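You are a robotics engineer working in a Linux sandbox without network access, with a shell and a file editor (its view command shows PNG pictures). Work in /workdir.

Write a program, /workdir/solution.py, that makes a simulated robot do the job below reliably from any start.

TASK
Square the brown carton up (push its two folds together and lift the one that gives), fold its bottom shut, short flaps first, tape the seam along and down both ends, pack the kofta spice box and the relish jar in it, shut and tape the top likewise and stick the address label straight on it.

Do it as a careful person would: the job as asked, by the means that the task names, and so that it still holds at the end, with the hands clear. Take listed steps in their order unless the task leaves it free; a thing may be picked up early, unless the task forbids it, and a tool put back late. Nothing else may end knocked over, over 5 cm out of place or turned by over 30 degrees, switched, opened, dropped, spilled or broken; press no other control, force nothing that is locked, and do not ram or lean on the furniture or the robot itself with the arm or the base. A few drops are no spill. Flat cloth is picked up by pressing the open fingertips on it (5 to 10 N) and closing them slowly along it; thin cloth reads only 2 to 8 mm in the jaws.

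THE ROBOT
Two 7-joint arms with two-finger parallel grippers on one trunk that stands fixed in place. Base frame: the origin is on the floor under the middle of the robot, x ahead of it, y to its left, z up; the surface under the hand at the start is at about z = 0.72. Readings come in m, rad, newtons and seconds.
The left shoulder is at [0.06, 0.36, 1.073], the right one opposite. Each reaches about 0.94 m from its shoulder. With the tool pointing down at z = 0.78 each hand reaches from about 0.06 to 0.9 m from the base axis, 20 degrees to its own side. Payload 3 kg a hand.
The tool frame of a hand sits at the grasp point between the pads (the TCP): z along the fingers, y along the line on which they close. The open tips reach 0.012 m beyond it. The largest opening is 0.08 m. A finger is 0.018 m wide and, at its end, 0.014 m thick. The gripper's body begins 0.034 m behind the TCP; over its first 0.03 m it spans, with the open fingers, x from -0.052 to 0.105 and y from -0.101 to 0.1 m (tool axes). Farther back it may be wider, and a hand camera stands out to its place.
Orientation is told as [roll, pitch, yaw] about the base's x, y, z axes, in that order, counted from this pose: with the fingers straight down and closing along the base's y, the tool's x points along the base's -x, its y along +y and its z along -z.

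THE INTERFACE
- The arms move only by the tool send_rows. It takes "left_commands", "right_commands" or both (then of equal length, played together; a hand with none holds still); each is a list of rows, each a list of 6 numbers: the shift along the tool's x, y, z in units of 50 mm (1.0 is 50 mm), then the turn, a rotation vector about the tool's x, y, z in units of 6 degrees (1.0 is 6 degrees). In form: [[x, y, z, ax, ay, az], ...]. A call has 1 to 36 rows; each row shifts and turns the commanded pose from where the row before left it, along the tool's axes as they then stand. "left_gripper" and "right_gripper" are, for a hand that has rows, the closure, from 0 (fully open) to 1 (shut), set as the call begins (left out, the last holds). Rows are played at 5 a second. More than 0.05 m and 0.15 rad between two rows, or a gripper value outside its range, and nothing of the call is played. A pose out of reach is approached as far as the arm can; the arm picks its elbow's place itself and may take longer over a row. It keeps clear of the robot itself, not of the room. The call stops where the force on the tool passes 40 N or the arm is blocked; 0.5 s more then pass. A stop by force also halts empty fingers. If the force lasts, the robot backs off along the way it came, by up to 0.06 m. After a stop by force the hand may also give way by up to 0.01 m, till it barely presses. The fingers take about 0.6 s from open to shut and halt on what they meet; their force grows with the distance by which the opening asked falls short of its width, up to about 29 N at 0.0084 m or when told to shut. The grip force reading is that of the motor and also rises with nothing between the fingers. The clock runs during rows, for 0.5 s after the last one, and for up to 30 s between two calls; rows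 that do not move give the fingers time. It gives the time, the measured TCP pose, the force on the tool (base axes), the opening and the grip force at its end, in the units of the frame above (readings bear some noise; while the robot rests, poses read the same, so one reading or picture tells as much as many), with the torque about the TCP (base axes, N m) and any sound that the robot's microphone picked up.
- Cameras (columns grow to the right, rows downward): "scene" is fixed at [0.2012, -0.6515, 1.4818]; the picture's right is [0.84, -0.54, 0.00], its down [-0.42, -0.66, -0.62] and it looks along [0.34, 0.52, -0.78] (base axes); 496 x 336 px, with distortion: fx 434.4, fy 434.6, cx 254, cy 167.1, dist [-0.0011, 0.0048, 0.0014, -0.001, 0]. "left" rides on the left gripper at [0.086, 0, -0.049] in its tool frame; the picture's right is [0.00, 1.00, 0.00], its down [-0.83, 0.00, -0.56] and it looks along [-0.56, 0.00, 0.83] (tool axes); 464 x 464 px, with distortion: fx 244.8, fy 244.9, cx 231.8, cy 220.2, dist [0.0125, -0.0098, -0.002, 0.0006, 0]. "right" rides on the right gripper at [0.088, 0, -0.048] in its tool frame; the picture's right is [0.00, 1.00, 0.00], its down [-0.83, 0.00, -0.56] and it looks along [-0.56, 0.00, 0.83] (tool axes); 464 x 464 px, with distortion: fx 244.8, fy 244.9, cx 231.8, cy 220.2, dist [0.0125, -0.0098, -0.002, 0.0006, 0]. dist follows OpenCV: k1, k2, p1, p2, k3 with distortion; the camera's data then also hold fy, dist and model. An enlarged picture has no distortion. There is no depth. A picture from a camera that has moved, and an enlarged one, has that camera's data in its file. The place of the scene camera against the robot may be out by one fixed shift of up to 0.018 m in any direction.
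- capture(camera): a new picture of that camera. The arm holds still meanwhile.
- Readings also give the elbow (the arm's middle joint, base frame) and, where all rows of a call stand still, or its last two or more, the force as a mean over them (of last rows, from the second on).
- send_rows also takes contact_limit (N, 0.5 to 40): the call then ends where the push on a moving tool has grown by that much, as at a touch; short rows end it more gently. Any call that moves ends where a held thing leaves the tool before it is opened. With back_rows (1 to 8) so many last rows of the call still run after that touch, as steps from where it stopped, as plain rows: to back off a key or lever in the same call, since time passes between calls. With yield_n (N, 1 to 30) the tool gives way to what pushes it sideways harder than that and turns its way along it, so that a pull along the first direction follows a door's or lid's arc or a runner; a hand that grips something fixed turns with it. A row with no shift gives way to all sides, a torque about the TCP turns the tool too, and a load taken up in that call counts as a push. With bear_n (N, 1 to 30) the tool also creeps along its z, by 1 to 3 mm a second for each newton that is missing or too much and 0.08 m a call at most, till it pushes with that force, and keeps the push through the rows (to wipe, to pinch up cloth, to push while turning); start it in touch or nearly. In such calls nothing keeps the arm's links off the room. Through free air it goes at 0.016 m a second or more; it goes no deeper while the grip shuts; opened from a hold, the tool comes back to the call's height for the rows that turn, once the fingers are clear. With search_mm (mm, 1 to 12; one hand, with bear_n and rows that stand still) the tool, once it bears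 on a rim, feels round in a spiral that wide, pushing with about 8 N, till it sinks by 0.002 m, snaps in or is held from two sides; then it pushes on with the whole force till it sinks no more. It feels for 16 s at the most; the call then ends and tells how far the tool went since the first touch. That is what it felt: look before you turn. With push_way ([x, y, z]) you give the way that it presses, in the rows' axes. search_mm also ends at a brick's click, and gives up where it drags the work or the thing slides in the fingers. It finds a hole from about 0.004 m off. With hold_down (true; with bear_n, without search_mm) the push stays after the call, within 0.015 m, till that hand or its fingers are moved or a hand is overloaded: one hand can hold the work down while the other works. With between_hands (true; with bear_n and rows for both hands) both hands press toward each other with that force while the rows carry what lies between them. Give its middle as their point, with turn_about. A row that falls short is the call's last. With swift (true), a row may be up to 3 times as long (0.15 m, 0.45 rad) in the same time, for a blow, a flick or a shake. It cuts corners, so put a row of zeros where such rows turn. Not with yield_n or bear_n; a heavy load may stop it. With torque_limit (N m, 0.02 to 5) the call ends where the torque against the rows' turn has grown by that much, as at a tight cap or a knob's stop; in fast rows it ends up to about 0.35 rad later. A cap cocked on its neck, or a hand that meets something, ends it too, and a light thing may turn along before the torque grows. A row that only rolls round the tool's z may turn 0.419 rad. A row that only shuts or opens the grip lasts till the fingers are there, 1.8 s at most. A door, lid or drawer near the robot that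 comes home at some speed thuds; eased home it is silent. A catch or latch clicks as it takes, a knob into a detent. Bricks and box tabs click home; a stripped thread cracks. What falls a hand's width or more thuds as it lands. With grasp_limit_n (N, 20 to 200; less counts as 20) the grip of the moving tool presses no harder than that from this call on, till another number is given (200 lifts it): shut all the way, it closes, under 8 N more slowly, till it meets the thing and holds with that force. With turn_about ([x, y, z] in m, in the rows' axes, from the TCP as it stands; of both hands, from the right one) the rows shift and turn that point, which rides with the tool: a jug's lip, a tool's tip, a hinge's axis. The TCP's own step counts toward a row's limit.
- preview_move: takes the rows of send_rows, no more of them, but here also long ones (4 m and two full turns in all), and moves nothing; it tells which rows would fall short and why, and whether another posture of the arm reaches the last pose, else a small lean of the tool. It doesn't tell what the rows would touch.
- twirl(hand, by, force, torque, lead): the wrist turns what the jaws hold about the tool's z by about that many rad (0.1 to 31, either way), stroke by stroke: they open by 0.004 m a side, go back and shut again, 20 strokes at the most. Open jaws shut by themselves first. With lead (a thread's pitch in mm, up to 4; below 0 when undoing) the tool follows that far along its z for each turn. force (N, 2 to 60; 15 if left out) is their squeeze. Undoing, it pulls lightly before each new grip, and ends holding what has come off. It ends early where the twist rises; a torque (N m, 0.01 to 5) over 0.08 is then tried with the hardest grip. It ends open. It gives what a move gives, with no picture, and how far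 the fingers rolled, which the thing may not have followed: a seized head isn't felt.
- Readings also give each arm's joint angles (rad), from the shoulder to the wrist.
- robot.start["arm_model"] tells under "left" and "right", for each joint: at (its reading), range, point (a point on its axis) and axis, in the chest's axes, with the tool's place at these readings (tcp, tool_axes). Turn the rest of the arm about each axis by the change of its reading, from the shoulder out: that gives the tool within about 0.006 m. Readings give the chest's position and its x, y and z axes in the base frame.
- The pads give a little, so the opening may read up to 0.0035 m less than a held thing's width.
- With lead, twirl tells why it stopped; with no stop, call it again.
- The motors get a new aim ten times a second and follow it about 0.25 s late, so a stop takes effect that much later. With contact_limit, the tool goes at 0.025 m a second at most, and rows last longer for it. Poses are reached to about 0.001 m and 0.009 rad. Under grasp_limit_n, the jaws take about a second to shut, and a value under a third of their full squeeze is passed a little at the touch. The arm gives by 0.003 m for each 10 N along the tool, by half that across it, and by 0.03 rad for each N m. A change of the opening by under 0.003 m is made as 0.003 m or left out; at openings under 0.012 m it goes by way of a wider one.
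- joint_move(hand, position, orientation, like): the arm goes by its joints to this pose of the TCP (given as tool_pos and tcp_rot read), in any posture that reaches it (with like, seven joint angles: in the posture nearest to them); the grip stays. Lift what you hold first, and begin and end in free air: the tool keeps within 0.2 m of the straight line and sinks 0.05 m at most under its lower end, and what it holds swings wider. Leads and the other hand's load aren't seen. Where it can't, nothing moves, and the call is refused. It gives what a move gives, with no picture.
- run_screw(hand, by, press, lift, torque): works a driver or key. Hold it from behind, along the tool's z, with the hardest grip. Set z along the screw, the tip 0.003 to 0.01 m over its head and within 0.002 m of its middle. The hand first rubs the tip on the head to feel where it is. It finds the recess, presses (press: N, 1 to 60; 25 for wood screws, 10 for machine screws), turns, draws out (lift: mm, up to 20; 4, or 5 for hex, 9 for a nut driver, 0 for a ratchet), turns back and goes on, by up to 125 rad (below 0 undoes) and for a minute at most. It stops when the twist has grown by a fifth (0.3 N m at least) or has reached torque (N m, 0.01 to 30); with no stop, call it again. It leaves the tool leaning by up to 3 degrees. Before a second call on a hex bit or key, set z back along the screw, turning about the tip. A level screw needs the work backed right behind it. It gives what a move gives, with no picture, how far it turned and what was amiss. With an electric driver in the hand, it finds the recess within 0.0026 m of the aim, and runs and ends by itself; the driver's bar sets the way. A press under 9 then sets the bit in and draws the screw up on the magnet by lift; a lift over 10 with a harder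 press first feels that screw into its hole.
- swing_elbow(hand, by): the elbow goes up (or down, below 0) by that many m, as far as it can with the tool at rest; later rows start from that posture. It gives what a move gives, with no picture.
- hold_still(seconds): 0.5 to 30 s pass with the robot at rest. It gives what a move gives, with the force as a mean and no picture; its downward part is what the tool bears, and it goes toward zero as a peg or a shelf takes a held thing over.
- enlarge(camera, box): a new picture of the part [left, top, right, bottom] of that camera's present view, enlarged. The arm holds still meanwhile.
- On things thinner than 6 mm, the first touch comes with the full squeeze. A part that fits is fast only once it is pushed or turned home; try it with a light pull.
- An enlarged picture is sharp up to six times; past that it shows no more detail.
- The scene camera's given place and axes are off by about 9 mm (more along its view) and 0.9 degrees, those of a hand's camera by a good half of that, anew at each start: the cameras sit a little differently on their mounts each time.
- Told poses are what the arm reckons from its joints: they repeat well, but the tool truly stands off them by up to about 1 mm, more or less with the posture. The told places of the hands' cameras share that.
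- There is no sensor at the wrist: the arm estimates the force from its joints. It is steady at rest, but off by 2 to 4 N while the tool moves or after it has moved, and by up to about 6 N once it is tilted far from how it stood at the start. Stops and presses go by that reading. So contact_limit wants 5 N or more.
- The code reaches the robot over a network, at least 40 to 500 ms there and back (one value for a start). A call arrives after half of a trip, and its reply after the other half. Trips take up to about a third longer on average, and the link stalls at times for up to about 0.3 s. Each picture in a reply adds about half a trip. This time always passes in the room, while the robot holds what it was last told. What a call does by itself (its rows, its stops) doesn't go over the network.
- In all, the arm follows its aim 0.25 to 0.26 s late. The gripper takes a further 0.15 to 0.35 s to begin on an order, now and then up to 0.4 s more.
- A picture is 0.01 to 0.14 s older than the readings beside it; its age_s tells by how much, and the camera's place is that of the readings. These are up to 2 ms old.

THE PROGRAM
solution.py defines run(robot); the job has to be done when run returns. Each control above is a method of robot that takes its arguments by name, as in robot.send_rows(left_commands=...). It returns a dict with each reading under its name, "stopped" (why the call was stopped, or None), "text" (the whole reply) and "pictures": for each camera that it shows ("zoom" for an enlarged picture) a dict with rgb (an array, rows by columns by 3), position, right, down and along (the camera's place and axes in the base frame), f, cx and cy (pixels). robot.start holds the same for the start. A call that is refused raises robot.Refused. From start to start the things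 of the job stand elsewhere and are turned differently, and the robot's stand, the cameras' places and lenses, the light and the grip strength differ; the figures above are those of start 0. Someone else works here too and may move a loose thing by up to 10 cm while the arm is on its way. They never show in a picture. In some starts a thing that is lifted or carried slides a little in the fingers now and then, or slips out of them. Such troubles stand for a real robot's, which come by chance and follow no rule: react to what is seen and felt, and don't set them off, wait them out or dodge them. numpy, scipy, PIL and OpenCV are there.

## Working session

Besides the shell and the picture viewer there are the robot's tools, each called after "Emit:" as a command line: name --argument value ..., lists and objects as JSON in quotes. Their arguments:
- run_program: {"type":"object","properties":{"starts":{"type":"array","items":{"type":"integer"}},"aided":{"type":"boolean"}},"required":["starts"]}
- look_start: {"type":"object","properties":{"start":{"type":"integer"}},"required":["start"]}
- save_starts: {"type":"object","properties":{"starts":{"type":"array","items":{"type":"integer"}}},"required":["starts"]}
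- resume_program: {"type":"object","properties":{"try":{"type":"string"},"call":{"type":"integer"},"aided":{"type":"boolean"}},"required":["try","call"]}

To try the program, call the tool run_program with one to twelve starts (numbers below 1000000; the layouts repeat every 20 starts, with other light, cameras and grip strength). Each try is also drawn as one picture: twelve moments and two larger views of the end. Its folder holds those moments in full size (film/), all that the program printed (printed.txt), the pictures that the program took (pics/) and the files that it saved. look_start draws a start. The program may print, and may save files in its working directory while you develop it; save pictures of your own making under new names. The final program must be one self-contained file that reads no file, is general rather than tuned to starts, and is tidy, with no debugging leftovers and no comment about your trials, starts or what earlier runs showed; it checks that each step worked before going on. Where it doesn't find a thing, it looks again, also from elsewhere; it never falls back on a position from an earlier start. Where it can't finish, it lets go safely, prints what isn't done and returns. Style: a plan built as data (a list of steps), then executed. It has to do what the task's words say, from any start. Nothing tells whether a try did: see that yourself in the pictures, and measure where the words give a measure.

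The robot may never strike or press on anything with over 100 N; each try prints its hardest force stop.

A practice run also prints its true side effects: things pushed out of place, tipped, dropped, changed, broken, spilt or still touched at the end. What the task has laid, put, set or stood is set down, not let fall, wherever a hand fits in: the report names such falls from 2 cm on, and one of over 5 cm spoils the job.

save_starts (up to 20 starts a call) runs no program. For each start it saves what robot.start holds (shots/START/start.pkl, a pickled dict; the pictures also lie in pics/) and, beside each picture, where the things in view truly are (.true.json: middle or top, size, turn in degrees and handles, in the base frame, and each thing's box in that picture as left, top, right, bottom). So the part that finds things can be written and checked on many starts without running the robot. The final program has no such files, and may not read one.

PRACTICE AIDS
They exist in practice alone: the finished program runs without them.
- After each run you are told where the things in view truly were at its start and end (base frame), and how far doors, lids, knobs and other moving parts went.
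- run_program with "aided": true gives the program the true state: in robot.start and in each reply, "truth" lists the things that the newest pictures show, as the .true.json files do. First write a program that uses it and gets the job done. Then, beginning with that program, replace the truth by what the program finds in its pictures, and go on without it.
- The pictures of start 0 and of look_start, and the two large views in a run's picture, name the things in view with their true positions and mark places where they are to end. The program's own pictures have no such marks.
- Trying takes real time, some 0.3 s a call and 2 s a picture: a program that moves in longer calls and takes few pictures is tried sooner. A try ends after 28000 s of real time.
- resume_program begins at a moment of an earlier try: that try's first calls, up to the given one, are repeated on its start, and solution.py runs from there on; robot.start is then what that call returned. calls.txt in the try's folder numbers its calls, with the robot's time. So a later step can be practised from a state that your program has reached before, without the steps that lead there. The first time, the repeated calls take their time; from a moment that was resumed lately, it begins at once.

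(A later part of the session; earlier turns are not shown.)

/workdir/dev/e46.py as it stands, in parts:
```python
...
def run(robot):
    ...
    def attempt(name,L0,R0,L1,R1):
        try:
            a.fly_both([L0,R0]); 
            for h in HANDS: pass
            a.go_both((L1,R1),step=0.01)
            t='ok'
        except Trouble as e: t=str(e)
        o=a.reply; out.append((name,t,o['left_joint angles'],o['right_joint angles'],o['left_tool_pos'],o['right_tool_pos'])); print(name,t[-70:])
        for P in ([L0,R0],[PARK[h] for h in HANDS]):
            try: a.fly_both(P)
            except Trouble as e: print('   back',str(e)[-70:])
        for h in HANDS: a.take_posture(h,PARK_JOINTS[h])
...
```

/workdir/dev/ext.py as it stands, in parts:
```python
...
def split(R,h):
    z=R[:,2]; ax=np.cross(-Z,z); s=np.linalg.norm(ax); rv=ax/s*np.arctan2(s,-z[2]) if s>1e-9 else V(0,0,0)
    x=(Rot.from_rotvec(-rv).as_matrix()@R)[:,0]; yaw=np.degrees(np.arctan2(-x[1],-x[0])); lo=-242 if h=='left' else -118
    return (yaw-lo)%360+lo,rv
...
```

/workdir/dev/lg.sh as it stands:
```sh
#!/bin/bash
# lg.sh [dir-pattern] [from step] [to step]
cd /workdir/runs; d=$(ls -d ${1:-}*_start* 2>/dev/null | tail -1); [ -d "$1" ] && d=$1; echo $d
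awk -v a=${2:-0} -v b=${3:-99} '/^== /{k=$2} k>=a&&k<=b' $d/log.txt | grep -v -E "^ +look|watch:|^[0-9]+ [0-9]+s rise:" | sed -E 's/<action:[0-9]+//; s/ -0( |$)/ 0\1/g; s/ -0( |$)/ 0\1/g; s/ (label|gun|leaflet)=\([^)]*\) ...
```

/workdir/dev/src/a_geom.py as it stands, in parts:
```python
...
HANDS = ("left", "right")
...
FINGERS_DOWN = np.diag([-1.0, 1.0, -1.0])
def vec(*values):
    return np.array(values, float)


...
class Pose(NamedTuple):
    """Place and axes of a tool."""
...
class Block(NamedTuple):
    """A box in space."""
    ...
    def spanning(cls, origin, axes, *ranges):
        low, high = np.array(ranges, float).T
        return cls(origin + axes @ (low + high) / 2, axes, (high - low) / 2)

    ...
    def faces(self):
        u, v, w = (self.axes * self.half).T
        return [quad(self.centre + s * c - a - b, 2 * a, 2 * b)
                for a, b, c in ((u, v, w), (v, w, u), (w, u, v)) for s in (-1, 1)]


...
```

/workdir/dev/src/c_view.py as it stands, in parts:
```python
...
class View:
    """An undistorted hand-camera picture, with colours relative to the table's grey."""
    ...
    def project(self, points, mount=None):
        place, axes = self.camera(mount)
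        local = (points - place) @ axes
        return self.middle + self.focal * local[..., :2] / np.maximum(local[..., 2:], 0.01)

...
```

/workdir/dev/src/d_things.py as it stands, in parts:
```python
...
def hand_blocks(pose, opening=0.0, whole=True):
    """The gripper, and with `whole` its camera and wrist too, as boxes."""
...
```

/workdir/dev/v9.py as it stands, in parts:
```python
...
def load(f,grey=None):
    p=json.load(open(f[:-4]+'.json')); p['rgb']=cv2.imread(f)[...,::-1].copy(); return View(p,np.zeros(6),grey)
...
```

Emit:
run_program --starts '[211,213]' --aided true

```text
start 211: the program ran to its end; ended at 495 s after 236 calls; force stops 3, the hardest at 55 N; side effects: none; picture: runs/104_start211/film.png
truly, at the start (base frame, m): brown carton middle [0.405, -0.066, 0.722], turned -103.0 degrees; kofta spice box middle [0.323, 0.306, 0.74], turned 113.0 degrees; brown carton inside top [0.361, -0.056, 0.798], turned -103.0 degrees; relish jar middle [0.445, 0.141, 0.752], turned 89.0 degrees; address label middle [0.568, 0.108, 0.795], turned -96.0 degrees; leaflet middle [0.761, -0.238, 0.853], turned -94.0 degrees; label feeder middle [0.594, 0.106, 0.757], turned -96.0 degrees; brown carton back top flap middle [0.456, -0.233, 0.731], turned to 0.0 degrees (shut 90.0, open 0.0); brown carton front top flap middle [0.491, -0.087, 0.722], turned to 0.0 degrees (shut 90.0, open 0.0); brown carton left top flap middle [0.495, -0.052, 0.728], turned to 0.0 degrees (shut 90.0, open 0.0); brown carton back wall middle [0.37, -0.212, 0.731], turned to 178.0 degrees (shut 90.0, open 0.0); brown carton left wall middle [0.413, -0.032, 0.728], turned to 2.0 degrees (shut 90.0, open 0.0)
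truly, at the end (base frame, m): brown carton middle [0.465, -0.103, 0.846], turned -154.0 degrees; kofta spice box middle [0.339, 0.3, 0.74], turned -136.0 degrees; brown carton inside top [0.498, -0.172, 0.891], turned -154.0 degrees; relish jar middle [0.46, 0.181, 0.752], turned 89.0 degrees; address label middle [0.568, 0.108, 0.795], turned -96.0 degrees; brown carton front bottom flap middle [0.481, -0.138, 0.897], turned to 90.3 degrees (shut 90.0, open 0.0); brown carton right bottom flap middle [0.429, -0.207, 0.893], turned to 90.0 degrees (shut 90.0, open 0.0); brown carton back bottom flap middle [0.508, -0.21, 0.897], turned to 90.3 degrees (shut 90.0, open 0.0); brown carton back wall middle [0.525, -0.245, 0.846], turned to 92.6 degrees (shut 90.0, open 0.0); brown carton right wall middle [0.394, -0.222, 0.846], turned to 87.4 degrees (shut 90.0, open 0.0); brown carton left bottom flap middle [0.561, -0.141, 0.893], turned to 90.0 degrees (shut 90.0, open 0.0); brown carton left wall middle [0.596, -0.126, 0.846], turned to 87.4 degrees (shut 90.0, open 0.0); brown carton front top flap middle [0.465, -0.104, 0.758], turned to 1.1 degrees (shut 90.0, open 0.0); brown carton right top flap middle [0.394, -0.222, 0.762], turned to 0.4 degrees (shut 90.0, open 0.0); brown carton back top flap middle [0.525, -0.244, 0.758], turned to 1.1 degrees (shut 90.0, open 0.0); red tape gun middle [0.452, -0.477, 0.749], turned 31.0 degrees
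truly, parts that move: brown carton back top flap turns from 90 (shut) to 0 (open) degrees: 0 at the start, 0 to 4.4 on the way, 1.1 at the end; brown carton front top flap turns from 90 (shut) to 0 (open) degrees: 0 at the start, -1.2 to 2 on the way, 1.1 at the end; brown carton left top flap turns from 90 (shut) to 0 (open) degrees: 0 at the start, 0 to 0.4 on the way, 0.4 at the end; brown carton back wall turns from 90 (shut) to 0 (open) degrees: 178 at the start, 45 to 178 on the way, 92.6 at the end; brown carton left wall turns from 90 (shut) to 0 (open) degrees: 2 at the start, 2 to 135 on the way, 87.4 at the end; brown carton left bottom flap turns from 90 (shut) to 0 (open) degrees: 0 at the start, 0 to 110 on the way, 90 at the end; brown carton back bottom flap turns from 90 (shut) to 0 (open) degrees: 0 at the start, -16.8 to 90.5 on the way, 90.3 at the end; brown carton front bottom flap turns from 90 (shut) to 0 (open) degrees: 0 at the start, -2.4 to 90.3 on the way, 90.3 at the end
Trouble on trying to square the carton up: right hand out of reach, approached as far as the arm can: row 13 (
Trouble on trying to turn it upright: stopped in row 21 (right hand): the force on the tool passed its limit a
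Trouble on trying to turn it upright: stopped in row 21 (right hand): the force on the tool passed its limit a
Trouble on trying to turn it upright: stopped in row 21 (right hand): the force on the tool passed its limit a
Stopped, as it doesn't work. Not done: turn it upright; spread the top open; pack the spice box; pack the reli

start 213: the program ran to its end; ended at 439 s after 198 calls; force stops 0; side effects: none; picture: runs/104_start213/film.png
truly, at the start (base frame, m): brown carton middle [0.494, -0.071, 0.722], turned -65.0 degrees; kofta spice box middle [0.466, 0.274, 0.74], turned -163.0 degrees; brown carton inside top [0.454, -0.09, 0.798], turned -65.0 degrees; relish jar middle [0.373, 0.12, 0.752], turned -113.0 degrees; address label middle [0.587, 0.149, 0.795], turned -69.0 degrees; label feeder middle [0.611, 0.158, 0.757], turned -69.0 degrees; brown carton back wall middle [0.558, -0.207, 0.731], turned to 178.0 degrees (shut 90.0, open 0.0); brown carton back top flap middle [0.638, -0.169, 0.731], turned to 0.0 degrees (shut 90.0, open 0.0); leaflet middle [0.845, -0.209, 0.853], turned -88.0 degrees; brown carton back bottom flap middle [0.478, -0.244, 0.731], turned to 0.0 degrees (shut 90.0, open 0.0); red tape gun middle [0.542, -0.51, 0.749], turned 13.0 degrees; brown carton left top flap middle [0.556, -0.003, 0.728], turned to 0.0 degrees (shut 90.0, open 0.0); brown carton front top flap middle [0.575, -0.033, 0.722], turned to 0.0 degrees (shut 90.0, open 0.0); brown carton front bottom flap middle [0.414, -0.109, 0.722], turned to 0.0 degrees (shut 90.0, open 0.0); brown carton left wall middle [0.48, -0.039, 0.728], turned to 2.0 degrees (shut 90.0, open 0.0); brown carton left bottom flap middle [0.403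, -0.075, 0.728], turned to 0.0 degrees (shut 90.0, open 0.0)
truly, at the end (base frame, m): brown carton middle [0.505, -0.107, 0.772], turned 24.0 degrees; kofta spice box middle [0.466, 0.274, 0.74], turned -163.0 degrees; brown carton inside top [0.536, -0.178, 0.728], turned 24.0 degrees; relish jar middle [0.371, 0.418, 0.752], turned -113.0 degrees; address label middle [0.587, 0.149, 0.795], turned -69.0 degrees; brown carton front top flap middle [0.493, -0.081, 0.848], turned to -49.5 degrees (shut 90.0, open 0.0); brown carton back top flap middle [0.585, -0.272, 0.848], turned to -50.0 degrees (shut 90.0, open 0.0); brown carton left top flap middle [0.437, -0.222, 0.857], turned to 0.1 degrees (shut 90.0, open 0.0); brown carton right top flap middle [0.641, -0.131, 0.857], turned to -0.0 degrees (shut 90.0, open 0.0); brown carton back wall middle [0.573, -0.245, 0.772], turned to 92.5 degrees (shut 90.0, open 0.0); brown carton left wall middle [0.437, -0.222, 0.772], turned to 87.5 degrees (shut 90.0, open 0.0); red tape gun middle [0.541, -0.508, 0.749], turned 14.0 degrees; brown carton left bottom flap middle [0.471, -0.205, 0.726], turned to 89.9 degrees (shut 90.0, open 0.0); brown carton front bottom flap middle [0.521, -0.142, 0.722], turned to 90.2 degrees (shut 90.0, open 0.0); brown carton back bottom flap middle [0.558, -0.21, 0.722], turned to 90.1 degrees (shut 90.0, open 0.0); brown carton right wall middle [0.641, -0.131, 0.772], turned to 87.5 degrees (shut 90.0, open 0.0)
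truly, parts that move: brown carton back wall turns from 90 (shut) to 0 (open) degrees: 178 at the start, 45 to 178 on the way, 92.5 at the end; brown carton back top flap turns from 90 (shut) to 0 (open) degrees: 0 at the start, -99.7 to 4.1 on the way, -50 at the end; brown carton back bottom flap turns from 90 (shut) to 0 (open) degrees: 0 at the start, -19.4 to 90.4 on the way, 90.1 at the end; brown carton left top flap turns from 90 (shut) to 0 (open) degrees: 0 at the start, 0 to 0.1 on the way, 0.1 at the end; brown carton front top flap turns from 90 (shut) to 0 (open) degrees: 0 at the start, -98.7 to 2.4 on the way, -49.5 at the end; brown carton front bottom flap turns from 90 (shut) to 0 (open) degrees: 0 at the start, -2.3 to 90.3 on the way, 90.2 at the end; brown carton left wall turns from 90 (shut) to 0 (open) degrees: 2 at the start, 2 to 135 on the way, 87.5 at the end; brown carton left bottom flap turns from 90 (shut) to 0 (open) degrees: 0 at the start, 0 to 114.3 on the way, 89.9 at the end
Stopped, as end of the practice. Not done: pack the spice box; pack the relish jar; fold the top's far short f
```

```bash
cd /workdir/dev && W=230 ./lg.sh 104_start211 2 3 | head -50; W=230 ./lg.sh 104_start211 10 10 | head -24; grep "cpu" /workdir/runs/104_start211/log.txt | sed -n '2p;11p' | cut -c1-400
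```

```text
104_start211
== 2 lay the flat carton clear (call 50)
51 105s slide_flat:1464 |R 387 -140 946 F 0 0 0 w80.0 e-6 | = 
   fit confirm:1200<slide_flat:1465 [   0.4028   -0.0677 -103.4999] 0.81
53 107s slide_flat:1466 |R 388 -139 758 F 0 0 1 w80.0 e7 | = 
54 108s slide_flat:1467 |R 388 -140 744 F -1 -2 11 w80.0 e7 | = 
55 112s slide_flat:1468 |R 367 -103 745 F -1 -4 12 w80.0 e8 | c 370 -29 722 y-93 t0 w2 b 0 ? 0 0 t 0 ? 0 0 
57 116s find_carton:1248<slide_flat:1470 |R 324 -102 1009 F 1 2 0 w80.0 e-8 | = 
   cpu 1s  carton=(0.368,-0.030,-93)[1,-2,-0] jar=(0.458,0.179,0)[-2,-2] box=(0.338,0.299,45)[-1,-0,1] sh 2 fl 0 0 0 0 | c 370 -29 722 y-93 t0 w2 b 0 ? 0 0 t 0 ? 0 0
== 3 square the carton up (call 59)
61 124s square_up:1487 |L 376 98 774 F 0 1 3 w55.7 e1 |R 355 -306 780 F 2 1 -1 w56.0 e5 j1:0.02 tw-2.8 | = 
   drift right 1.5 1.6 -0.2 0.52
   fit square_up:1488 [  0.3684  -0.0306 -93.0341   1.8492] 0.61
64 129s square_up:1490 |L 376 98 735 F -1 2 3 w55.7 e3 |R 353 -307 741 F 1 0 0 w56.0 e43 j4:0.28 tw-2.3 | c 370 -29 722 y-93 t0 w2 b 0 0 0 0 t 0 0 0 0 
65 131s square_up:1492 |L 375 90 734 F 2 34 4 w55.7 e1 |R 356 -298 740 F -1 -30 4 w56.0 e43 j4:0.29 tw-2.3 | = 
66 134s square_up:1493 |L 375 90 734 F -1 14 0 w55.7 e2 |R 355 -289 785 F 0 -13 2 w56.0 e36 j4:0.20 tw-2.0 | c 370 -29 722 y-93 t0 w20 b 0 0 0 0 t 0 0 0 0 right hand out of reach, approached as far as the arm can: row 13 (row 13: 
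!! TROUBLE Trouble("right hand out of reach, approached as far as the arm can: row 13 (row 13: the arm would meet the robot's body; short by 0.004 m and 0.0 rad)") 783
69 140s let_go:1948<take_stock:1954 |R 374 -330 792 F 2 0 -1 w56.0 e13 j4:0.12 tw-2.4 | = 
71 145s park:1154<take_stock:1956 |L 396 248 1080 F -2 -2 1 w55.7 e-3 |R 451 -520 1079 F 1 0 -1 w56.0 e32 tw-0.9 | = 
72 146s take_posture:825<untwist:1161 |L 400 250 1080 F -2 0 0 w55.7 e-0 | = 
73 149s take_posture:825<untwist:1161 |R 450 -520 1080 F 1 1 0 w56.0 e-0 | = 
   drift right -0.0 -0.5 1.8 0.44
   cpu 1s  carton=(0.368,-0.010,-94)[-0,-2,0] jar=(0.458,0.179,0)[-2,-2] box=(0.338,0.299,45)[-1,-0,1] sh 6 fl 0 0 0 0 | c 370 -10 722 y-94 t0 w6 b 0 0 0 0 t 0 0 0 0
== 3 square the carton up (call 77)
78 156s square_up:1487 |L 376 119 774 F -1 0 2 w55.7 e-1 |R 349 -284 792 F 2 0 0 w56.0 e-1 j4:0.06 | = 
   drift right -2.1 1.7 0.8 0.66
   fit square_up:1488 [  0.3673  -0.0114 -93.4179   5.9   ] 0.63
81 158s square_up:1490 |L 376 119 734 F 0 2 2 w55.7 e1 |R 352 -286 751 F 0 1 1 w56.0 e4 j4:0.12 | = 
82 161s square_up:1492 |L 376 111 733 F 1 33 6 w55.7 e0 |R 352 -276 752 F 1 -31 3 w56.0 e3 j4:0.13 | c 370 -8 722 y-94 t0 w7 b 0 0 0 0 t 0 0 0 0 
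83 168s square_up:1493 |L 376 67 743 F 0 18 12 w55.7 e2 |R 357 -214 884 F 0 -10 7 w56.0 e-5 j4:0.08 | c 368 -85 722 y-94 t0 w86 b 0 0 0 0 t 0 0 0 0 
84 169s square_up:1494 |R 358 -212 885 F 0 -11 16 w56.0 e-5 j4:0.09 | c 368 -85 722 y-94 t0 w87 b 0 0 0 0 t 0 0 0 0 
85 171s square_up:1496 |L 374 89 737 F -1 -1 2 w55.7 e0 | c 368 -85 722 y-94 t0 w88 b 0 0 0 0 t 0 0 0 0 
86 173s square_up:1497 |L 377 138 1038 F 0 1 0 w55.7 e2 | = 
87 178s square_up:1498 |R 366 -86 843 F 1 -5 15 w56.0 e2 | c 368 -73 722 y-93 t0 w135 b 0 0 0 0 t 0 0 0 0 
88 180s square_up:1499 |R 357 -200 886 F 1 0 0 w56.0 e-5 j4:0.10 | c 367 -76 722 y-93 t0 w88 b 0 0 0 0 t 0 0 0 0 
89 182s square_up:1500 |R 357 -220 966 F 2 1 1 w56.0 e-8 j4:0.13 | c 367 -76 722 y-93 t0 w78 b 0 0 0 0 t 0 0 0 0 
   drift right 1.8 -1.1 0.5 0.59
   cpu 1s  carton=(0.366,-0.077,-93)[1,-1,-0] jar=(0.458,0.179,0)[-2,-2] box=(0.338,0.299,45)[-1,-0,1] sh 78 fl 0 0 0 0 | c 367 -76 722 y-93 t0 w78 b 0 0 0 0 t 0 0 0 0
104_start211
== 10 turn it upright (call 203)
204 442s park:1154 |L 400 249 1080 F 2 1 1 w79.8 e-10 |R 450 -519 1080 F 0 1 1 w80.0 e6 | = 
205 443s take_posture:825<untwist:1161 |L 400 250 1080 F 0 0 2 w79.8 e0 | = 
206 444s take_posture:825<untwist:1161 |R 450 -520 1080 F 1 0 1 w80.0 e0 | = 
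207 450s turn_over:1574 |L 415 -96 861 F -3 2 2 w47.8 e-1 j5:0.22 |R 509 -288 861 F 0 1 0 w47.8 e3 | =  STOP stopped in row 21 (right hand): the force on the tool passed its limit at 40 N (the readin
!! TROUBLE Trouble('stopped in row 21 (right hand): the force on the tool passed its limit at 40 N (the readings are from after the stop); the commanded pose is now the measured one') 783
210 456s park:1154<take_stock:1956 |L 401 251 1080 F 1 -1 2 w47.8 e0 |R 448 -521 1079 F 2 0 0 w47.8 e0 | = 
211 457s take_posture:825<untwist:1161 |L 400 250 1080 F 1 0 2 w47.8 e0 | = 
212 458s take_posture:825<untwist:1161 |R 450 -520 1080 F 2 1 0 w47.8 e0 | = 
   cpu 1s  carton=(0.493,-0.176,26)[-3,-1,0] jar=(0.458,0.179,0)[-2,-2] box=(0.338,0.299,45)[-1,-0,1] sh 86 fl 84 90 88 89 | c 465 -103 846 y-154 t90 w87 t 0 0 1 1
== 10 turn it upright (call 216)
217 466s turn_over:1574 |L 417 -95 860 F -5 2 1 w47.8 e5 j5:0.26 |R 506 -288 861 F 0 2 1 w47.8 e3 | =  STOP stopped in row 21 (right hand): the force on the tool passed its limit at 40 N (the readin
!! TROUBLE Trouble('stopped in row 21 (right hand): the force on the tool passed its limit at 40 N (the readings are from after the stop); the commanded pose is now the measured one') 783
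220 473s park:1154<take_stock:1956 |L 400 249 1080 F 0 0 -1 w47.8 e-6 |R 451 -520 1080 F 1 2 -1 w47.8 e1 | = 
221 474s take_posture:825<untwist:1161 |L 400 250 1080 F 0 2 0 w47.8 e-0 | = 
222 474s take_posture:825<untwist:1161 |R 450 -520 1080 F 0 0 0 w47.8 e-0 | = 
   cpu 1s  carton=(0.493,-0.176,26)[-3,-1,-0] jar=(0.458,0.179,0)[-2,-2] box=(0.338,0.299,45)[-1,-0,1] sh 86 fl 83 87 88 90 | c 465 -103 846 y-154 t90 w87 t 0 0 1 1
== 10 turn it upright (call 226)
227 483s turn_over:1574 |L 418 -94 861 F -3 1 1 w47.8 e5 j5:0.27 |R 508 -286 860 F -1 2 1 w47.8 e3 | =  STOP stopped in row 21 (right hand): the force on the tool passed its limit at 55 N (the readin
!! TROUBLE Trouble('stopped in row 21 (right hand): the force on the tool passed its limit at 55 N (the readings are from after the stop); the commanded pose is now the measured one') 783
230 490s park:1154<take_stock:1956 |L 399 249 1081 F 0 -1 2 w47.8 e-6 |R 449 -522 1079 F 2 0 1 w47.8 e1 | = 
231 491s take_posture:825<untwist:1161 |L 400 250 1080 F -2 0 2 w47.8 e-0 | = 
232 492s take_posture:825<untwist:1161 |R 450 -520 1080 F 1 1 0 w47.8 e1 | = 
   cpu 10s  carton=(0.403,-0.067,-103)[2,-2,-0] label=(0.566,0.108,-5)[-2,-0,1] gun=(0.451,-0.474,31)[-1,1,0] leaflet=(0.666,-0.230,-4)[1,1,0] jar=(0.458,0.179,0)[-2,-2] box=(0.338,0.299,45)[-1,-0,1] sh 2 fl 0 0 0 0 | c 405 -66 722 y-103 t0 w2 b 0 ? 0 0 t 0 ? 0 0
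   cpu 1s  carton=(0.494,-0.175,26)[-2,-1,0] label=(0.566,0.108,-5)[-2,-0,1] gun=(0.448,-0.476,32)[-4,3,-0] leaflet=(0.666,-0.230,-4)[1,1,0] jar=(0.458,0.179,0)[-2,-2] box=(0.338,0.299,45)[-1,-0,1] sh 87 fl 86 90 90 90 | c 465 -103 846 y-154 t90 w87 t 0 0 1 1
```

```bash
cd /workdir/dev && W=230 ./lg.sh 104_start213 9 9; sed -n '125,185p' /workdir/runs/103_start213/calls.txt | tr '\n' ';' | sed 's/ s send_rows//g'
```

```text
104_start213
== 9 tape the bottom (call 128)
129 279s tape_seam:1651 |L 443 -160 1073 F -3 2 0 w79.4 e7 |R 450 -520 1080 F 0 -2 1 w79.6 e-0 | = 
130 283s take:1348<tape_seam:1652 |R 517 -532 886 F 1 -2 1 w55.7 e1 | = 
   fit confirm:1200<take:1350 [ 0.5431 -0.5083 13.7157] 0.62
132 284s take:1352<tape_seam:1652 |R 518 -534 806 F 3 -2 0 w55.7 e1 | = 
   drift right 1.4 -1.3 0.5 0.25
   fit confirm:1200<take:1350 [ 0.5418 -0.5075 14.3794] 0.30
134 287s take:1352<tape_seam:1652 |R 516 -532 746 F 2 -1 0 w55.7 e1 | = 
135 290s take:1356<tape_seam:1652 |R 515 -532 746 F 2 -1 1 w22.0 e1 | =  inhand -31 18 -3 t0
   handle 225 429 grip 43.7 gun in hand -30.8 17.5 -2.9 tilt 0
138 295s tape_seam:1658 |R 611 -320 950 F -2 -1 -7 w22.0 e8 | = 
139 298s hold_seam:1627<tape_seam:1659 |L 469 -214 958 F -2 2 0 w79.4 e12 | = 
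140 301s hold_seam:1628<tape_seam:1659 |L 469 -216 912 F -1 1 14 w78.5 e13 | c 519 -106 846 y-155 t90 w88 b 90 90 89 88 t 0 0 2 1 
141 302s tape_seam:1661 |R 610 -320 1113 F -2 -1 -7 w22.0 e8 | c 519 -106 846 y-155 t90 w88 b 90 90 90 88 t 0 0 2 1 
   handle 224 429 grip 44.3 gun in hand -31.8 17.7 -2.8 tilt 90
144 306s tape_seam:1661 |R 689 -109 1112 F -3 0 -6 w22.0 e12 | c 519 -106 846 y-155 t90 w88 b 90 90 90 89 t 0 0 2 1 
   handle 224 429 grip 44.4 gun in hand -31.7 16.9 -2.8 tilt 90
147 307s lift_elbow:821<tape_seam:1663 |R 689 -108 1112 F -3 0 -6 w22.0 e12 | c 519 -106 846 y-155 t90 w87 b 90 90 90 89 t 0 0 2 1 
148 309s roll:1649<tape_seam:1665 |R 688 -110 1012 F -2 1 -5 w22.0 e13 | = 
149 314s roll:1649<tape_seam:1666 |R 638 -133 1068 F 3 2 -7 w22.0 e11 | c 517 -107 848 y-155 t90 w87 b 90 90 90 89 t 0 0 2 1 heard: rip, rip
150 318s roll:1649<tape_seam:1668 |R 657 -123 1093 F -2 -1 -7 w22.0 e11 | c 519 -106 846 y-155 t90 w87 b 90 90 90 89 t 0 0 2 1 
151 321s roll:1649<tape_seam:1669 |R 639 -130 1086 F -2 -1 3 w22.0 e10 | c 519 -105 846 y-155 t90 w87 t 0 0 2 1 heard: rip
152 322s tape_seam:1670 |L 468 -214 983 F -2 1 -1 w79.4 e12 | = 
153 326s tape_seam:1671 |L 442 60 1065 F -2 1 0 w79.4 e-4 | = 
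154 332s roll:1649<tape_seam:1672 |R 533 -178 1062 F -4 1 2 w22.0 e6 | = heard: rip
155 337s roll:1649<tape_seam:1673 |R 373 -252 1047 F -2 -1 2 w22.0 e1 | = heard: rip, rip, rip, rip
156 341s hold_seam:1627<tape_seam:1674 |L 596 -156 958 F -5 1 0 w79.4 e19 | = 
157 344s hold_seam:1628<tape_seam:1674 |L 596 -156 910 F -4 2 13 w79.6 e20 | c 519 -106 846 y-155 t90 w87 t 0 0 2 1 
158 348s roll:1649<tape_seam:1675 |R 326 -273 1024 F -4 0 -7 w22.0 e1 | c 519 -106 846 y-155 t90 w87 t 0 0 1 2 heard: rip
159 352s roll:1649<tape_seam:1676 |R 329 -271 960 F -15 -7 -3 w22.7 e2 | c 522 -105 846 y-154 t90 w87 t 0 0 1 1 heard: rip, rip
160 354s roll:1649<tape_seam:1678 |R 372 -252 1002 F -11 -5 -2 w22.2 e2 | c 522 -106 846 y-154 t90 w87 t 0 0 1 1 heard: snap
161 356s roll:1649<tape_seam:1679 |R 337 -269 992 F -2 0 -6 w22.0 e1 | = 
162 357s tape_seam:1682 |L 596 -156 1022 F -3 0 1 w79.4 e18 | c 519 -106 846 y-154 t90 w87 t 0 0 1 1 
163 364s lay_gun_back:1638<tape_seam:1683 |R 514 -532 749 F 1 -1 -2 w22.0 e-1 | = 
164 365s set_down:1379<lay_gun_back:1639 |R 515 -532 746 F 0 -1 3 w22.0 e-1 | = 
165 368s release:1369<set_down:1380 |R 514 -532 746 F 1 0 0 w55.9 e-1 | = 
   drift right -1.4 1.8 -1.0 0.52
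   tape_shows True
   cpu 1s  carton=(0.551,-0.175,26)[2,1,0] jar=(0.370,0.421,0)[-1,3] box=(0.465,0.275,18)[-0,2,1] sh 87 fl 86 90 90 90 | c 519 -106 846 y-154 t90 w87 t 0 0 1 1
125 292.5;126 294.7;127 294.8 s capture;128 300.4;129 303.0;130 305.7;131 307.5;132 307.6 s capture;133 309.9;134 310.0 s capture;135 310.9 s swing_elbow;136 312.7;137 318.5;138 321.8;139 324.6;140 325.6;141 329.4;142 334.9;143 340.1;144 344.3;145 347.1;146 351.2;147 353.7;148 360.8;149 361.8;150 365.0;151 367.1;152 368.3;153 370.1;154 373.9;155 375.0 s joint_move;156 376.0 s joint_move;157 378.4;158 378.5 s capture;159 378.6 s capture;160 387.7;161 387.8 s capture;162 392.6;163 395.8;164 395.8 s capture;165 397.2;166 397.2 s capture;167 400.6;168 402.8;169 402.9 s capture;170 408.5;171 411.2;172 414.0;173 415.8;174 415.9 s capture;175 418.1;176 418.1 s capture;177 419.1 s swing_elbow;178 420.8;179 426.6;180 430.0;181 432.8;182 433.7;183 437.5;184 443.1;185 448.2;
```

```bash
cd /workdir/dev && cat > /tmp/q2.py <<'E'
import cv2,numpy as np,glob,os,json
num=lambda f:int(os.path.basename(f).split('_')[0])
d='/workdir/runs/103_start213'
fs=sorted([f for f in glob.glob(d+'/pics/*.png') if 'scene' not in f],key=num)
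print([os.path.basename(f)[:-4] for f in fs if 130<num(f)<240])
E
python /tmp/q2.py; ls /workdir/runs/104_start211/film /workdir/runs/103_start213/film; ls /workdir/runs/104_start211/pics | grep -i "scene.png" | tr '\n' ' '; cat coll.py | head -40; cat dry.py | head -70
```

```text
['145_left', '146_right', '150_right', '152_right', '155_right', '161_right', '163_right', '190_left', '191_right', '194_right', '197_right', '199_right', '202_right', '208_right', '210_right', '234_left', '235_right']
/workdir/runs/103_start213/film:
00_0s.png
01_29s.png
02_86s.png
03_117s.png
04_151s.png
05_226s.png
06_285s.png
07_409s.png
08_514s.png
09_642s.png
10_886s.png
11_960s.png

/workdir/runs/104_start211/film:
00_0s.png
01_29s.png
02_72s.png
03_101s.png
04_131s.png
05_161s.png
06_219s.png
07_261s.png
08_352s.png
09_388s.png
10_478s.png
11_495s.png
000_scene.png 022_scene.png 063_scene.png 074_scene.png 096_scene.png 116_scene.png 131_scene.png 140_scene.png 150_scene.png 163_scene.png 186_scene.png 199_scene.png 205_scene.png 208_scene.png 236_scene.png 249_scene.png 259_scene.png 269_scene.png from base import *
# hand boxes in the tool frame: (xlo,xhi,ylo,yhi,hlo,hhi) mm
HB=[(-20,20,-102,102,34,105),(-52,-20,-17,17,45,80),(20,78,-16,16,62,100),(78,115,-16,16,50,83),(-44,44,-44,44,105,200)]
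def boxpts(b,n=0.008):
    lo=V(b[0],b[2],-b[5])/1000; hi=V(b[1],b[3],-b[4])/1000
    g=[np.linspace(l,h,int(np.ceil((h-l)/n))+1) for l,h in zip(lo,hi)]
    P=np.stack(np.meshgrid(*g,indexing='ij'),-1).reshape(-1,3)
    return P[(np.isclose(P,lo)|np.isclose(P,hi)).sum(1)>=1]
HP=np.vstack([boxpts(b,0.005) for b in HB])
def sdf(P,c,R,h):
    q=np.abs((P-c)@R)-h; return np.linalg.norm(np.maximum(q,0),axis=1)+np.minimum(q.max(1),0)
def handpts(pose): return pose[0]+HP@pose[1].T
def hand_sdf(P,pose):
    p,R=pose; d=9
    for b in HB:
        lo=V(b[0],b[2],-b[5])/1000; hi=V(b[1],b[3],-b[4])/1000
        d=min(d,sdf(P,p+R@(lo+hi)/2,R,(hi-lo)/2).min())
    return d
def lean_hand(out,tilt,eta=0):
    return rot(np.cross(Z,out),tilt)@frame(-Z,x=rot(Z,eta)@out)
def tip_on(P,n,R,half=V(0.009,0.014)):
    l=R.T@(-n); return P-R@V(*(half*np.clip(l[:2]*8,-1,1)),0.012),R
def on_flap(h,out,th,r,R):
    t=np.radians(th); e=-np.sin(t)*out+np.cos(t)*Z; n=np.cos(t)*out+np.sin(t)*Z
    return tip_on(h+e*r+n*0.002,n,R)
if __name__=='__main__':
    flaps=[(V(0,s*0.0768,0.04),np.eye(3),V(0.11,0.002,0.042)) for s in(1,-1)]
    for mirror in (1,-1):
      for tau in (15,22,30):
        for eta in (50,56,62,68):
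          s=f'm{mirror} tau{tau} eta{eta}:'
          for off in ((0,0.008) if mirror==1 else (0,0.01,0.02)):
            w=9;hh=9
            for th,r in ((45,0.045),(70,0.035),(90,0.03),(105,0.03),(120,0.03)):
                l=on_flap(V(0.1115,-off,0),X,th,r,lean_hand(X,tau,eta)); rr=on_flap(V(-0.1115,mirror*off,0),-X,th,r,lean_hand(-X,tau,eta*mirror))
                P=handpts(l); w=min(w,*[sdf(P,*f).min() for f in flaps]); hh=min(hh,hand_sdf(P,rr))
            s+=f'  off{off*1000:.0f}: flap {w*1000:.0f} hand {hh*1000:.0f}'
          print(s)
"""dry run on known layouts: no physics, no pictures; reports joint limits and clearances. dry.py layouts..."""
from lays import *
import kin, traceback
ARM={h:kin.Arm(h) for h in HANDS}
class Mock:
    class Refused(Exception): pass
    def __init__(s,k):
        s.start=pickle.load(open(f'/workdir/shots/{k}/start.pkl','rb')); s.o=dict(s.start); s.q={h:vec(*s.start[h+'_joint angles']) for h in HANDS}
        s.P={h:Pose(vec(*s.start[h+'_tool_pos']),Rotation.from_euler('xyz',s.start[h+'_tcp_rot']).as_matrix()@FINGERS_DOWN) for h in HANDS}; s.t=0; s.bad={}; s.n=0
    def flag(s,kind,val):
        f=sys._getframe(2)
        while f.f_code.co_name in ('order','follow','go','go_both','fly','fly_both','rise','look_from','roll'): f=f.f_back
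        key=(s.step,f'{f.f_code.co_name}:{f.f_lineno}',kind); s.bad[key]=min(s.bad.get(key,9),val)
    def swing_elbow(s,**kw): return dict(s.o,stopped=None,text='')
    def send_rows(s,**kw):
        hs=[h for h in HANDS if h+'_commands' in kw]; s.n+=1; s.t+=.8
        for h in hs:
            g=kw.get(h+'_gripper')
            if g is not None:
                w=0.08*(1-g); J=s.job
                if g==1 and J.held and J.held[1]==h: w=THICKNESS.get(J.held[0],.003)
                elif g==1: w=.003
                s.o[h+'_width']=w
        rows=list(zip(*[kw[h+'_commands'] for h in hs]))
        for i,rr in enumerate(rows):
            s.t+=.2
            for h,r in zip(hs,rr):
                r=vec(*r); assert np.linalg.norm(r[:3])<=1 and np.linalg.norm(r[3:])*6<8.59
                p,R=s.P[h]; s.P[h]=Pose(p+R@r[:3]*.05,R@Rotation.from_rotvec(r[3:]*6,degrees=True).as_matrix())
            if not KIN: continue
            for h in hs:
                p,R=s.P[h]; last=s.__dict__.setdefault('last',{}).get(h)
                if last is not None and i<len(rows)-1 and np.linalg.norm(last.p-p)<.025 and np.abs(last.R-R).max()<.1: continue
                s.last[h]=s.P[h]; a=ARM[h]; q,e1,e2=a.ik(s.q[h],p,R,8); 
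                if e1>.002: q,e1,e2=a.ik(q,p,R,20)
                if e1>.002:
                    for q1 in (s.q[h],a.q0):
                        q2=a.ik(q1,p,R,60)
                        if q2[1]<e1-.001: q,e1,e2=q2
                        if e1<.002: break
                if e1<.002 and q[3]>.35: s.q[h]=q
                m=np.minimum(q-a.lo,a.hi-q)
                if e1+e2*.002>.003: s.flag(h[0]+'REACH'+f'j{m.argmin()+1}',-e1-e2*.002)
                elif m.min()<.08: s.flag(h[0]+f'j{m.argmin()+1}',m.min())
                pts=hand_points([s.P[h]],round(s.o[h+'_width'],2))
                if h=='right' and s.job.held and s.job.held[0]=='gun':
                    gp=np.concatenate([b.points() for b in gun_blocks(s.P[h])]); pts=np.concatenate([pts,gp])
                    if sys._getframe(3).f_back.f_code.co_name!='roll' and clearance(pts,[Block.standing(s.job.carton,(-END,END),(-SIDE,SIDE),(0,s.job.rim-TABLE+.005))])<.008: s.flag('gun-carton',clearance(pts,s.job.shapes['carton']))
                o=[x for x in HANDS if x!=h][0]
                for name,sh in s.job.shapes.items():
                    if name!='carton' and name not in s.free and not (name in('jar','box','gun') and np.linalg.norm(p[:2]-s.job.places[name][:2])<.06):
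                        c=clearance(pts,sh)
                        if c<.005: s.flag(h[0]+'-'+name,c)
                c=clearance(pts,hand_blocks(s.P[o],s.o[o+'_width']))
                if c<.015: s.flag('hands',c)
                A,B=a.fk(q)[2],ARM[o].fk(s.q[o])[2]
                d=min(np.linalg.norm(u-v) for u in (A[3],A[4],(A[3]+A[4])/2) for v in (B[3],B[4],(B[3]+B[4])/2))
                if d<.215: s.flag('arms',d)
        for h in HANDS: s.o[h+'_tool_pos']=s.P[h].p; s.o[h+'_tcp_rot']=Rotation.from_matrix(s.P[h].R@FINGERS_DOWN).as_euler('xyz')
        return dict(s.o,stopped=None,text='heard: rip, snap')
def _seek(job,name,views=(),near=None,roughly=False): job.note(name,job.places[name]); return job.places[name]
def _ml(job,guess,shear): job.watch(guess.at(z=TABLE+.17)); job.note('carton',guess); job.shear=88
def _ms(job,flaps=None,guess=None,views=None):
    flaps=job.flaps=job.flaps if flaps is None else flaps; p=guess or job.carton; job.watch(p.at(z=job.rim)); half=SIDE+FLAP*sin(max(0,-min(flaps))); job.note('carton',p,[Block.standing(p,(-END,END),(-half,half),(0,job.rim+FLAP-TABLE))]); return [0]
import lib; lib.handle_in=lambda v: vec(0,0); lib.fit_outline=lambda v,o,g,*a:(vec(*g),1); lib.tape_shows=lambda *a:True; lib.interior=lambda *a:0; lib.changed_area=lambda *a:1
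Job.park=lambda job: None; Job.look=lambda job,hand: type('V',(),dict(white=0,share=lambda *a:0))(); Job.confirm=lambda job,name,hand: None; Job.seek=_seek; Job.measure_lying=_ml; Job.measure_standing=_ms
if os.path.exists('dry_extra.py'): exec(open('dry_extra.py').read())
KIN=sys.argv[1]=='kin'; L=layouts(); ims=[]
for k in (map(int,sys.argv[2:]) if sys.argv[2:] else range(20)):
    r=Mock(k); job=r.job=Job(r); P=dict(L[k]); job.table=P.pop('table'); t0=time.time(); r.step=0; r.free=()
```

```bash
cd /workdir/dev && cat > /tmp/q3.py <<'E'
import cv2,numpy as np
d='/workdir/runs/103_start213/pics/'
a=[cv2.resize(cv2.imread(d+f+'.png')[60:400,62:402],(400,400)) for f in ('190_left','191_right','234_left','235_right')]
s=cv2.imread('/workdir/runs/104_start211/pics/000_scene.png'); s2=cv2.imread('/workdir/runs/104_start211/film/02_72s.png'); print(s.shape,s2.shape)
b=[cv2.resize(x,(800,542),interpolation=cv2.INTER_CUBIC) for x in (s,s2)]
cv2.imwrite('/tmp/m.png',np.vstack([np.hstack(a),np.hstack(b)]))
E
python /tmp/q3.py; sed -n 70,100p dry.py
```

```text
(336, 496, 3) (400, 640, 3)
    r=Mock(k); job=r.job=Job(r); P=dict(L[k]); job.table=P.pop('table'); t0=time.time(); r.step=0; r.free=()
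    for n,p in P.items(): job.note(n,p)
    job.arms.fly_both([PARK[h] for h in HANDS]); ex=[]; moves=0; before=dict(job.places)
    for r.step,st in list(enumerate(PLAN))[1:]:
        r.free=('label',) if 'label' in st.name else ()
        try: (r.step in(1,2,19) and st.done(job)) or st.action(job)
        except Exception as e: print('  EXC',st.name,repr(e)); traceback.print_exc(limit=-2); break
        for n in ('jar','box'):
            if job.places[n]!=before[n]: moves+=1; ex.append((block_faces(n,job.places[n]),(0,0,255) if r.step<3 else (200,0,200)))
        before=dict(job.places)
    S_=job.spots; fixed=[b for n in ('label','gun','leaflet') for b in blocks_of(n,P[n])]; w=S_['work']
    print(k,f"slide {S_['square'].distance(P['carton'])*1000:.0f} sq {clearance(placed(squaring_room(),S_['square']),fixed)*1000:.0f} stand {np.round(S_['stand'][:2],2)} work {np.round(w,3)} room {clearance(w.at(z=0)+working_room(w.yaw),fixed)*1000:.0f} reach {reach_margin('right',taping_extremes(w,RIM_INVERTED)+taping_extremes(w,RIM_UPRIGHT))*1000:.0f} moves {moves} pushed {job.carton.distance(w)*1000:.0f} t={r.t:.0f}s cpu {time.time()-t0:.0f}",'; '.join(f'{a} {b} {c} {v:.3f}' for (a,b,c),v in r.bad.items() if not (c=='hands' and v>.004 or c=='arms' and v>.195 or c=='gun-carton' and v>-.005 or c[1]=='j' and v>.03)),flush=True)
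    ex+=[(lying_faces(S_['square']),(0,120,0)),(standing_faces((*w,90,*OPEN),RIM_INVERTED),(0,0,0)),(standing_faces((*S_['stand'],90,*OPEN),RIM_INVERTED),(0,160,160))]
    im=paint(L[k],ex); cv2.putText(im,str(k),(5,20),0,.6,(0,0,0)); ims.append(im)
save(ims,5)
```

View /tmp/m.png

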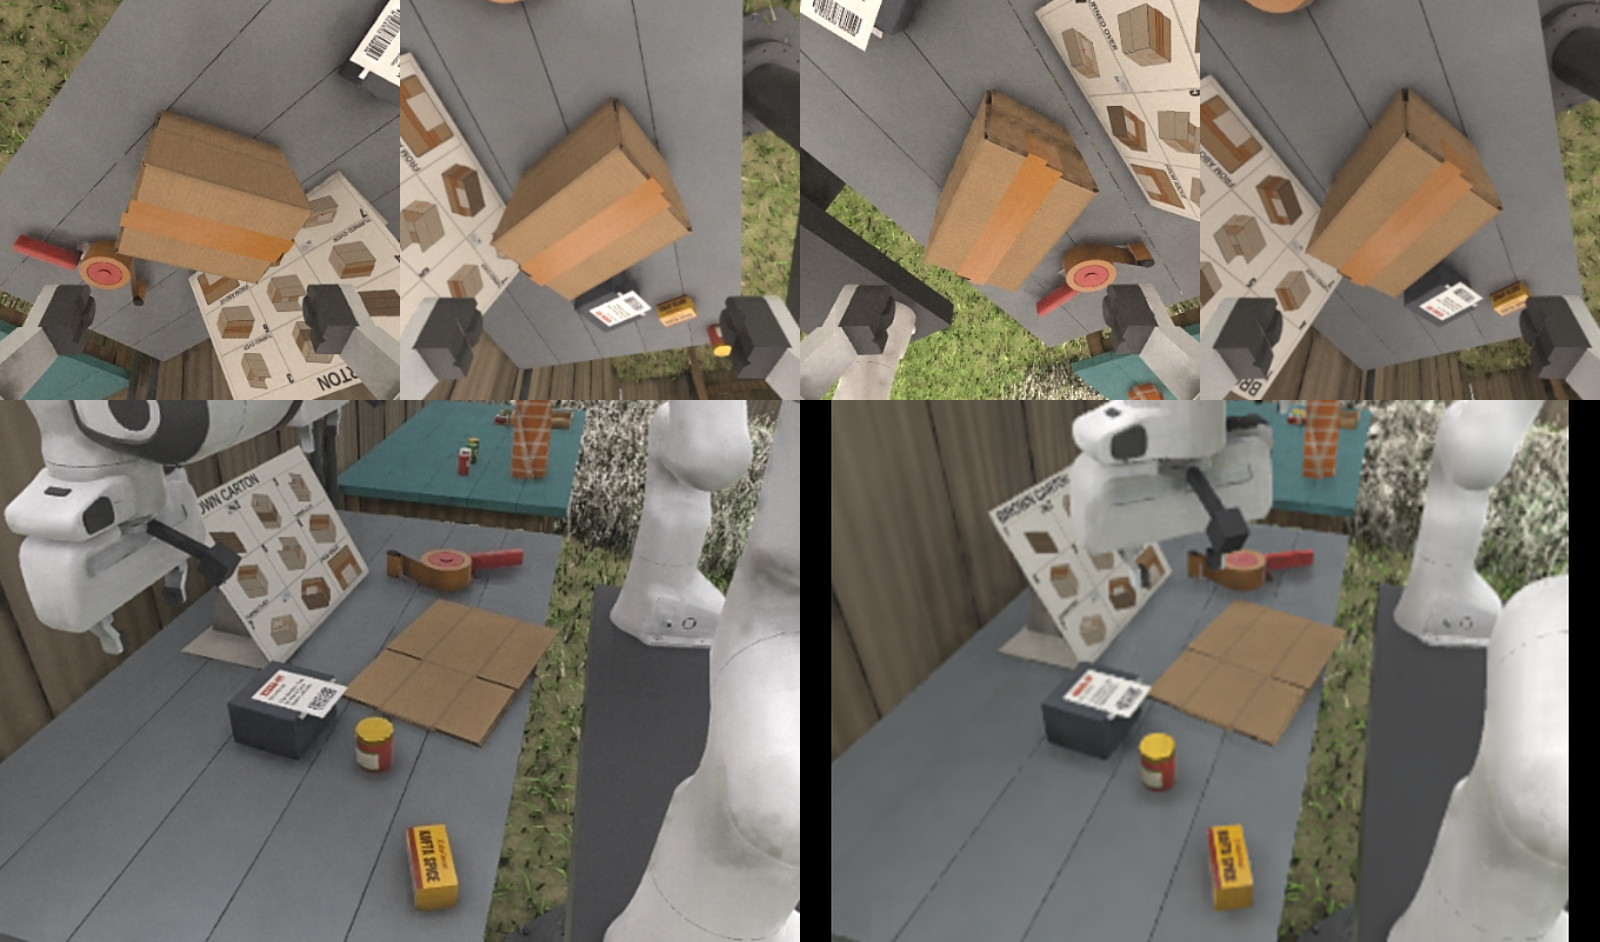

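```bash
cd /workdir/dev && cat lib.py | head -20; cat > /tmp/q4.py <<'E'
from lib import *
import pickle
ims=[]
for k in (11,1,2,3,5,7):
    s=pickle.load(open(f'/workdir/shots/{k}/start.pkl','rb')); p=s['pictures']['scene']
    v=View(p,np.zeros(6),vec(125,125,125)); im=cv2.resize(np.ascontiguousarray(p['rgb']),None,fx=2,fy=2,interpolation=cv2.INTER_CUBIC)
    for h in HANDS:
        P=Pose(vec(*s[h+'_tool_pos']),Rotation.from_euler('xyz',s[h+'_tcp_rot']).as_matrix()@FINGERS_DOWN)
        for b,c in [(b,(0,255,0)) for b in hand_blocks(P,.08)[:1]]+[(Block.spanning(P.p,P.R,(-.03,.03),(.046,.09),(-.158,-.115)),(255,0,0))]:
            for f in b.faces(): cv2.polylines(im,[np.rint(v.project(f)*2+.5).astype(np.int32)],True,c,1)
    c=np.clip(v.project(vec(*s['left_tool_pos'])+Z*.08)*2,(250,200),(992-250,672-200)).astype(int)
    ims.append(im[c[1]-200:c[1]+200,c[0]-250:c[0]+250])
cv2.imwrite('/tmp/m.png',np.vstack([np.hstack(ims[:3]),np.hstack(ims[3:])])[...,::-1])
E
PYTHONPATH=. python /tmp/q4.py
```

```text
import glob,pickle,sys,time
exec(compile(''.join(open(f).read().rstrip('\n')+'\n\n' for f in sorted(glob.glob('/workdir/dev/src/[a-y]_*.py'))),'/workdir/solution.py','exec'))
np.set_printoptions(precision=4, suppress=True, linewidth=200)
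CAM_P,CAM_R=CAMERA
def mkview(p,mount=None,grey=None,opening=0.08):
    v=View(p,np.zeros(6) if mount is None else mount,grey); R=v.told_axes@CAM_R.T; v.hide(hand_blocks(Pose(v.told_place-R@CAM_P,R),opening,False)); return v
def true_place(T,name):
    n,d={'carton':('brown carton',0),'label':('address label',90),'jar':('relish jar',0),'box':('kofta spice box',0),'gun':('red tape gun',0),'leaflet':('leaflet',90)}[name]
    if n not in T: return None
    p=Place(*T[n]['centre'][:2],T[n]['yaw']+d)
    return p.shifted(-0.0965) if name=='leaflet' else p
def err(name,p,t):
    if p is None: return f'{name}:NONE'
    if t is None: return f'{name}:?'
    d=t.axes.T@(p.at()-t.at())*1000
    return f'{name}:{d[0]:.1f},{d[1]:.1f},'+('' if name=='jar' else f'{wrap(p.yaw-t.yaw,180):.1f}')
def draw(v,faces,im=None,col=(0,255,0),sc=1):
    if im is None: im=cv2.resize(np.clip(v.rgb*120,0,255).astype(np.uint8),None,fx=sc,fy=sc,interpolation=cv2.INTER_CUBIC)
    for f in faces: cv2.polylines(im,[np.rint(((v.project(f)+.5)*sc-.5)*16).astype(np.int32)],True,col,1,cv2.LINE_AA,4)
    return imTraceback (most recent call last):
  File "/tmp/q4.py", line 1, in <module>
    from lib import *
  File "/workdir/dev/lib.py", line 2, in <module>
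    exec(compile(''.join(open(f).read().rstrip('\n')+'\n\n' for f in sorted(glob.glob('/workdir/dev/src/[a-y]_*.py'))),'/workdir/solution.py','exec'))
    ~~~~^^^^^^^^^^^^^^^^^^^^^^^^^^^^^^^^^^^^^^^^^^^^^^^^^^^^^^^^^^^^^^^^^^^^^^^^^^^^^^^^^^^^^^^^^^^^^^^^^^^^^^^^^^^^^^^^^^^^^^^^^^^^^^^^^^^^^^^^^^^^^^
  File "/workdir/solution.py", line 12, in <module>
    import cv2
ModuleNotFoundError: No module named 'cv2'
```

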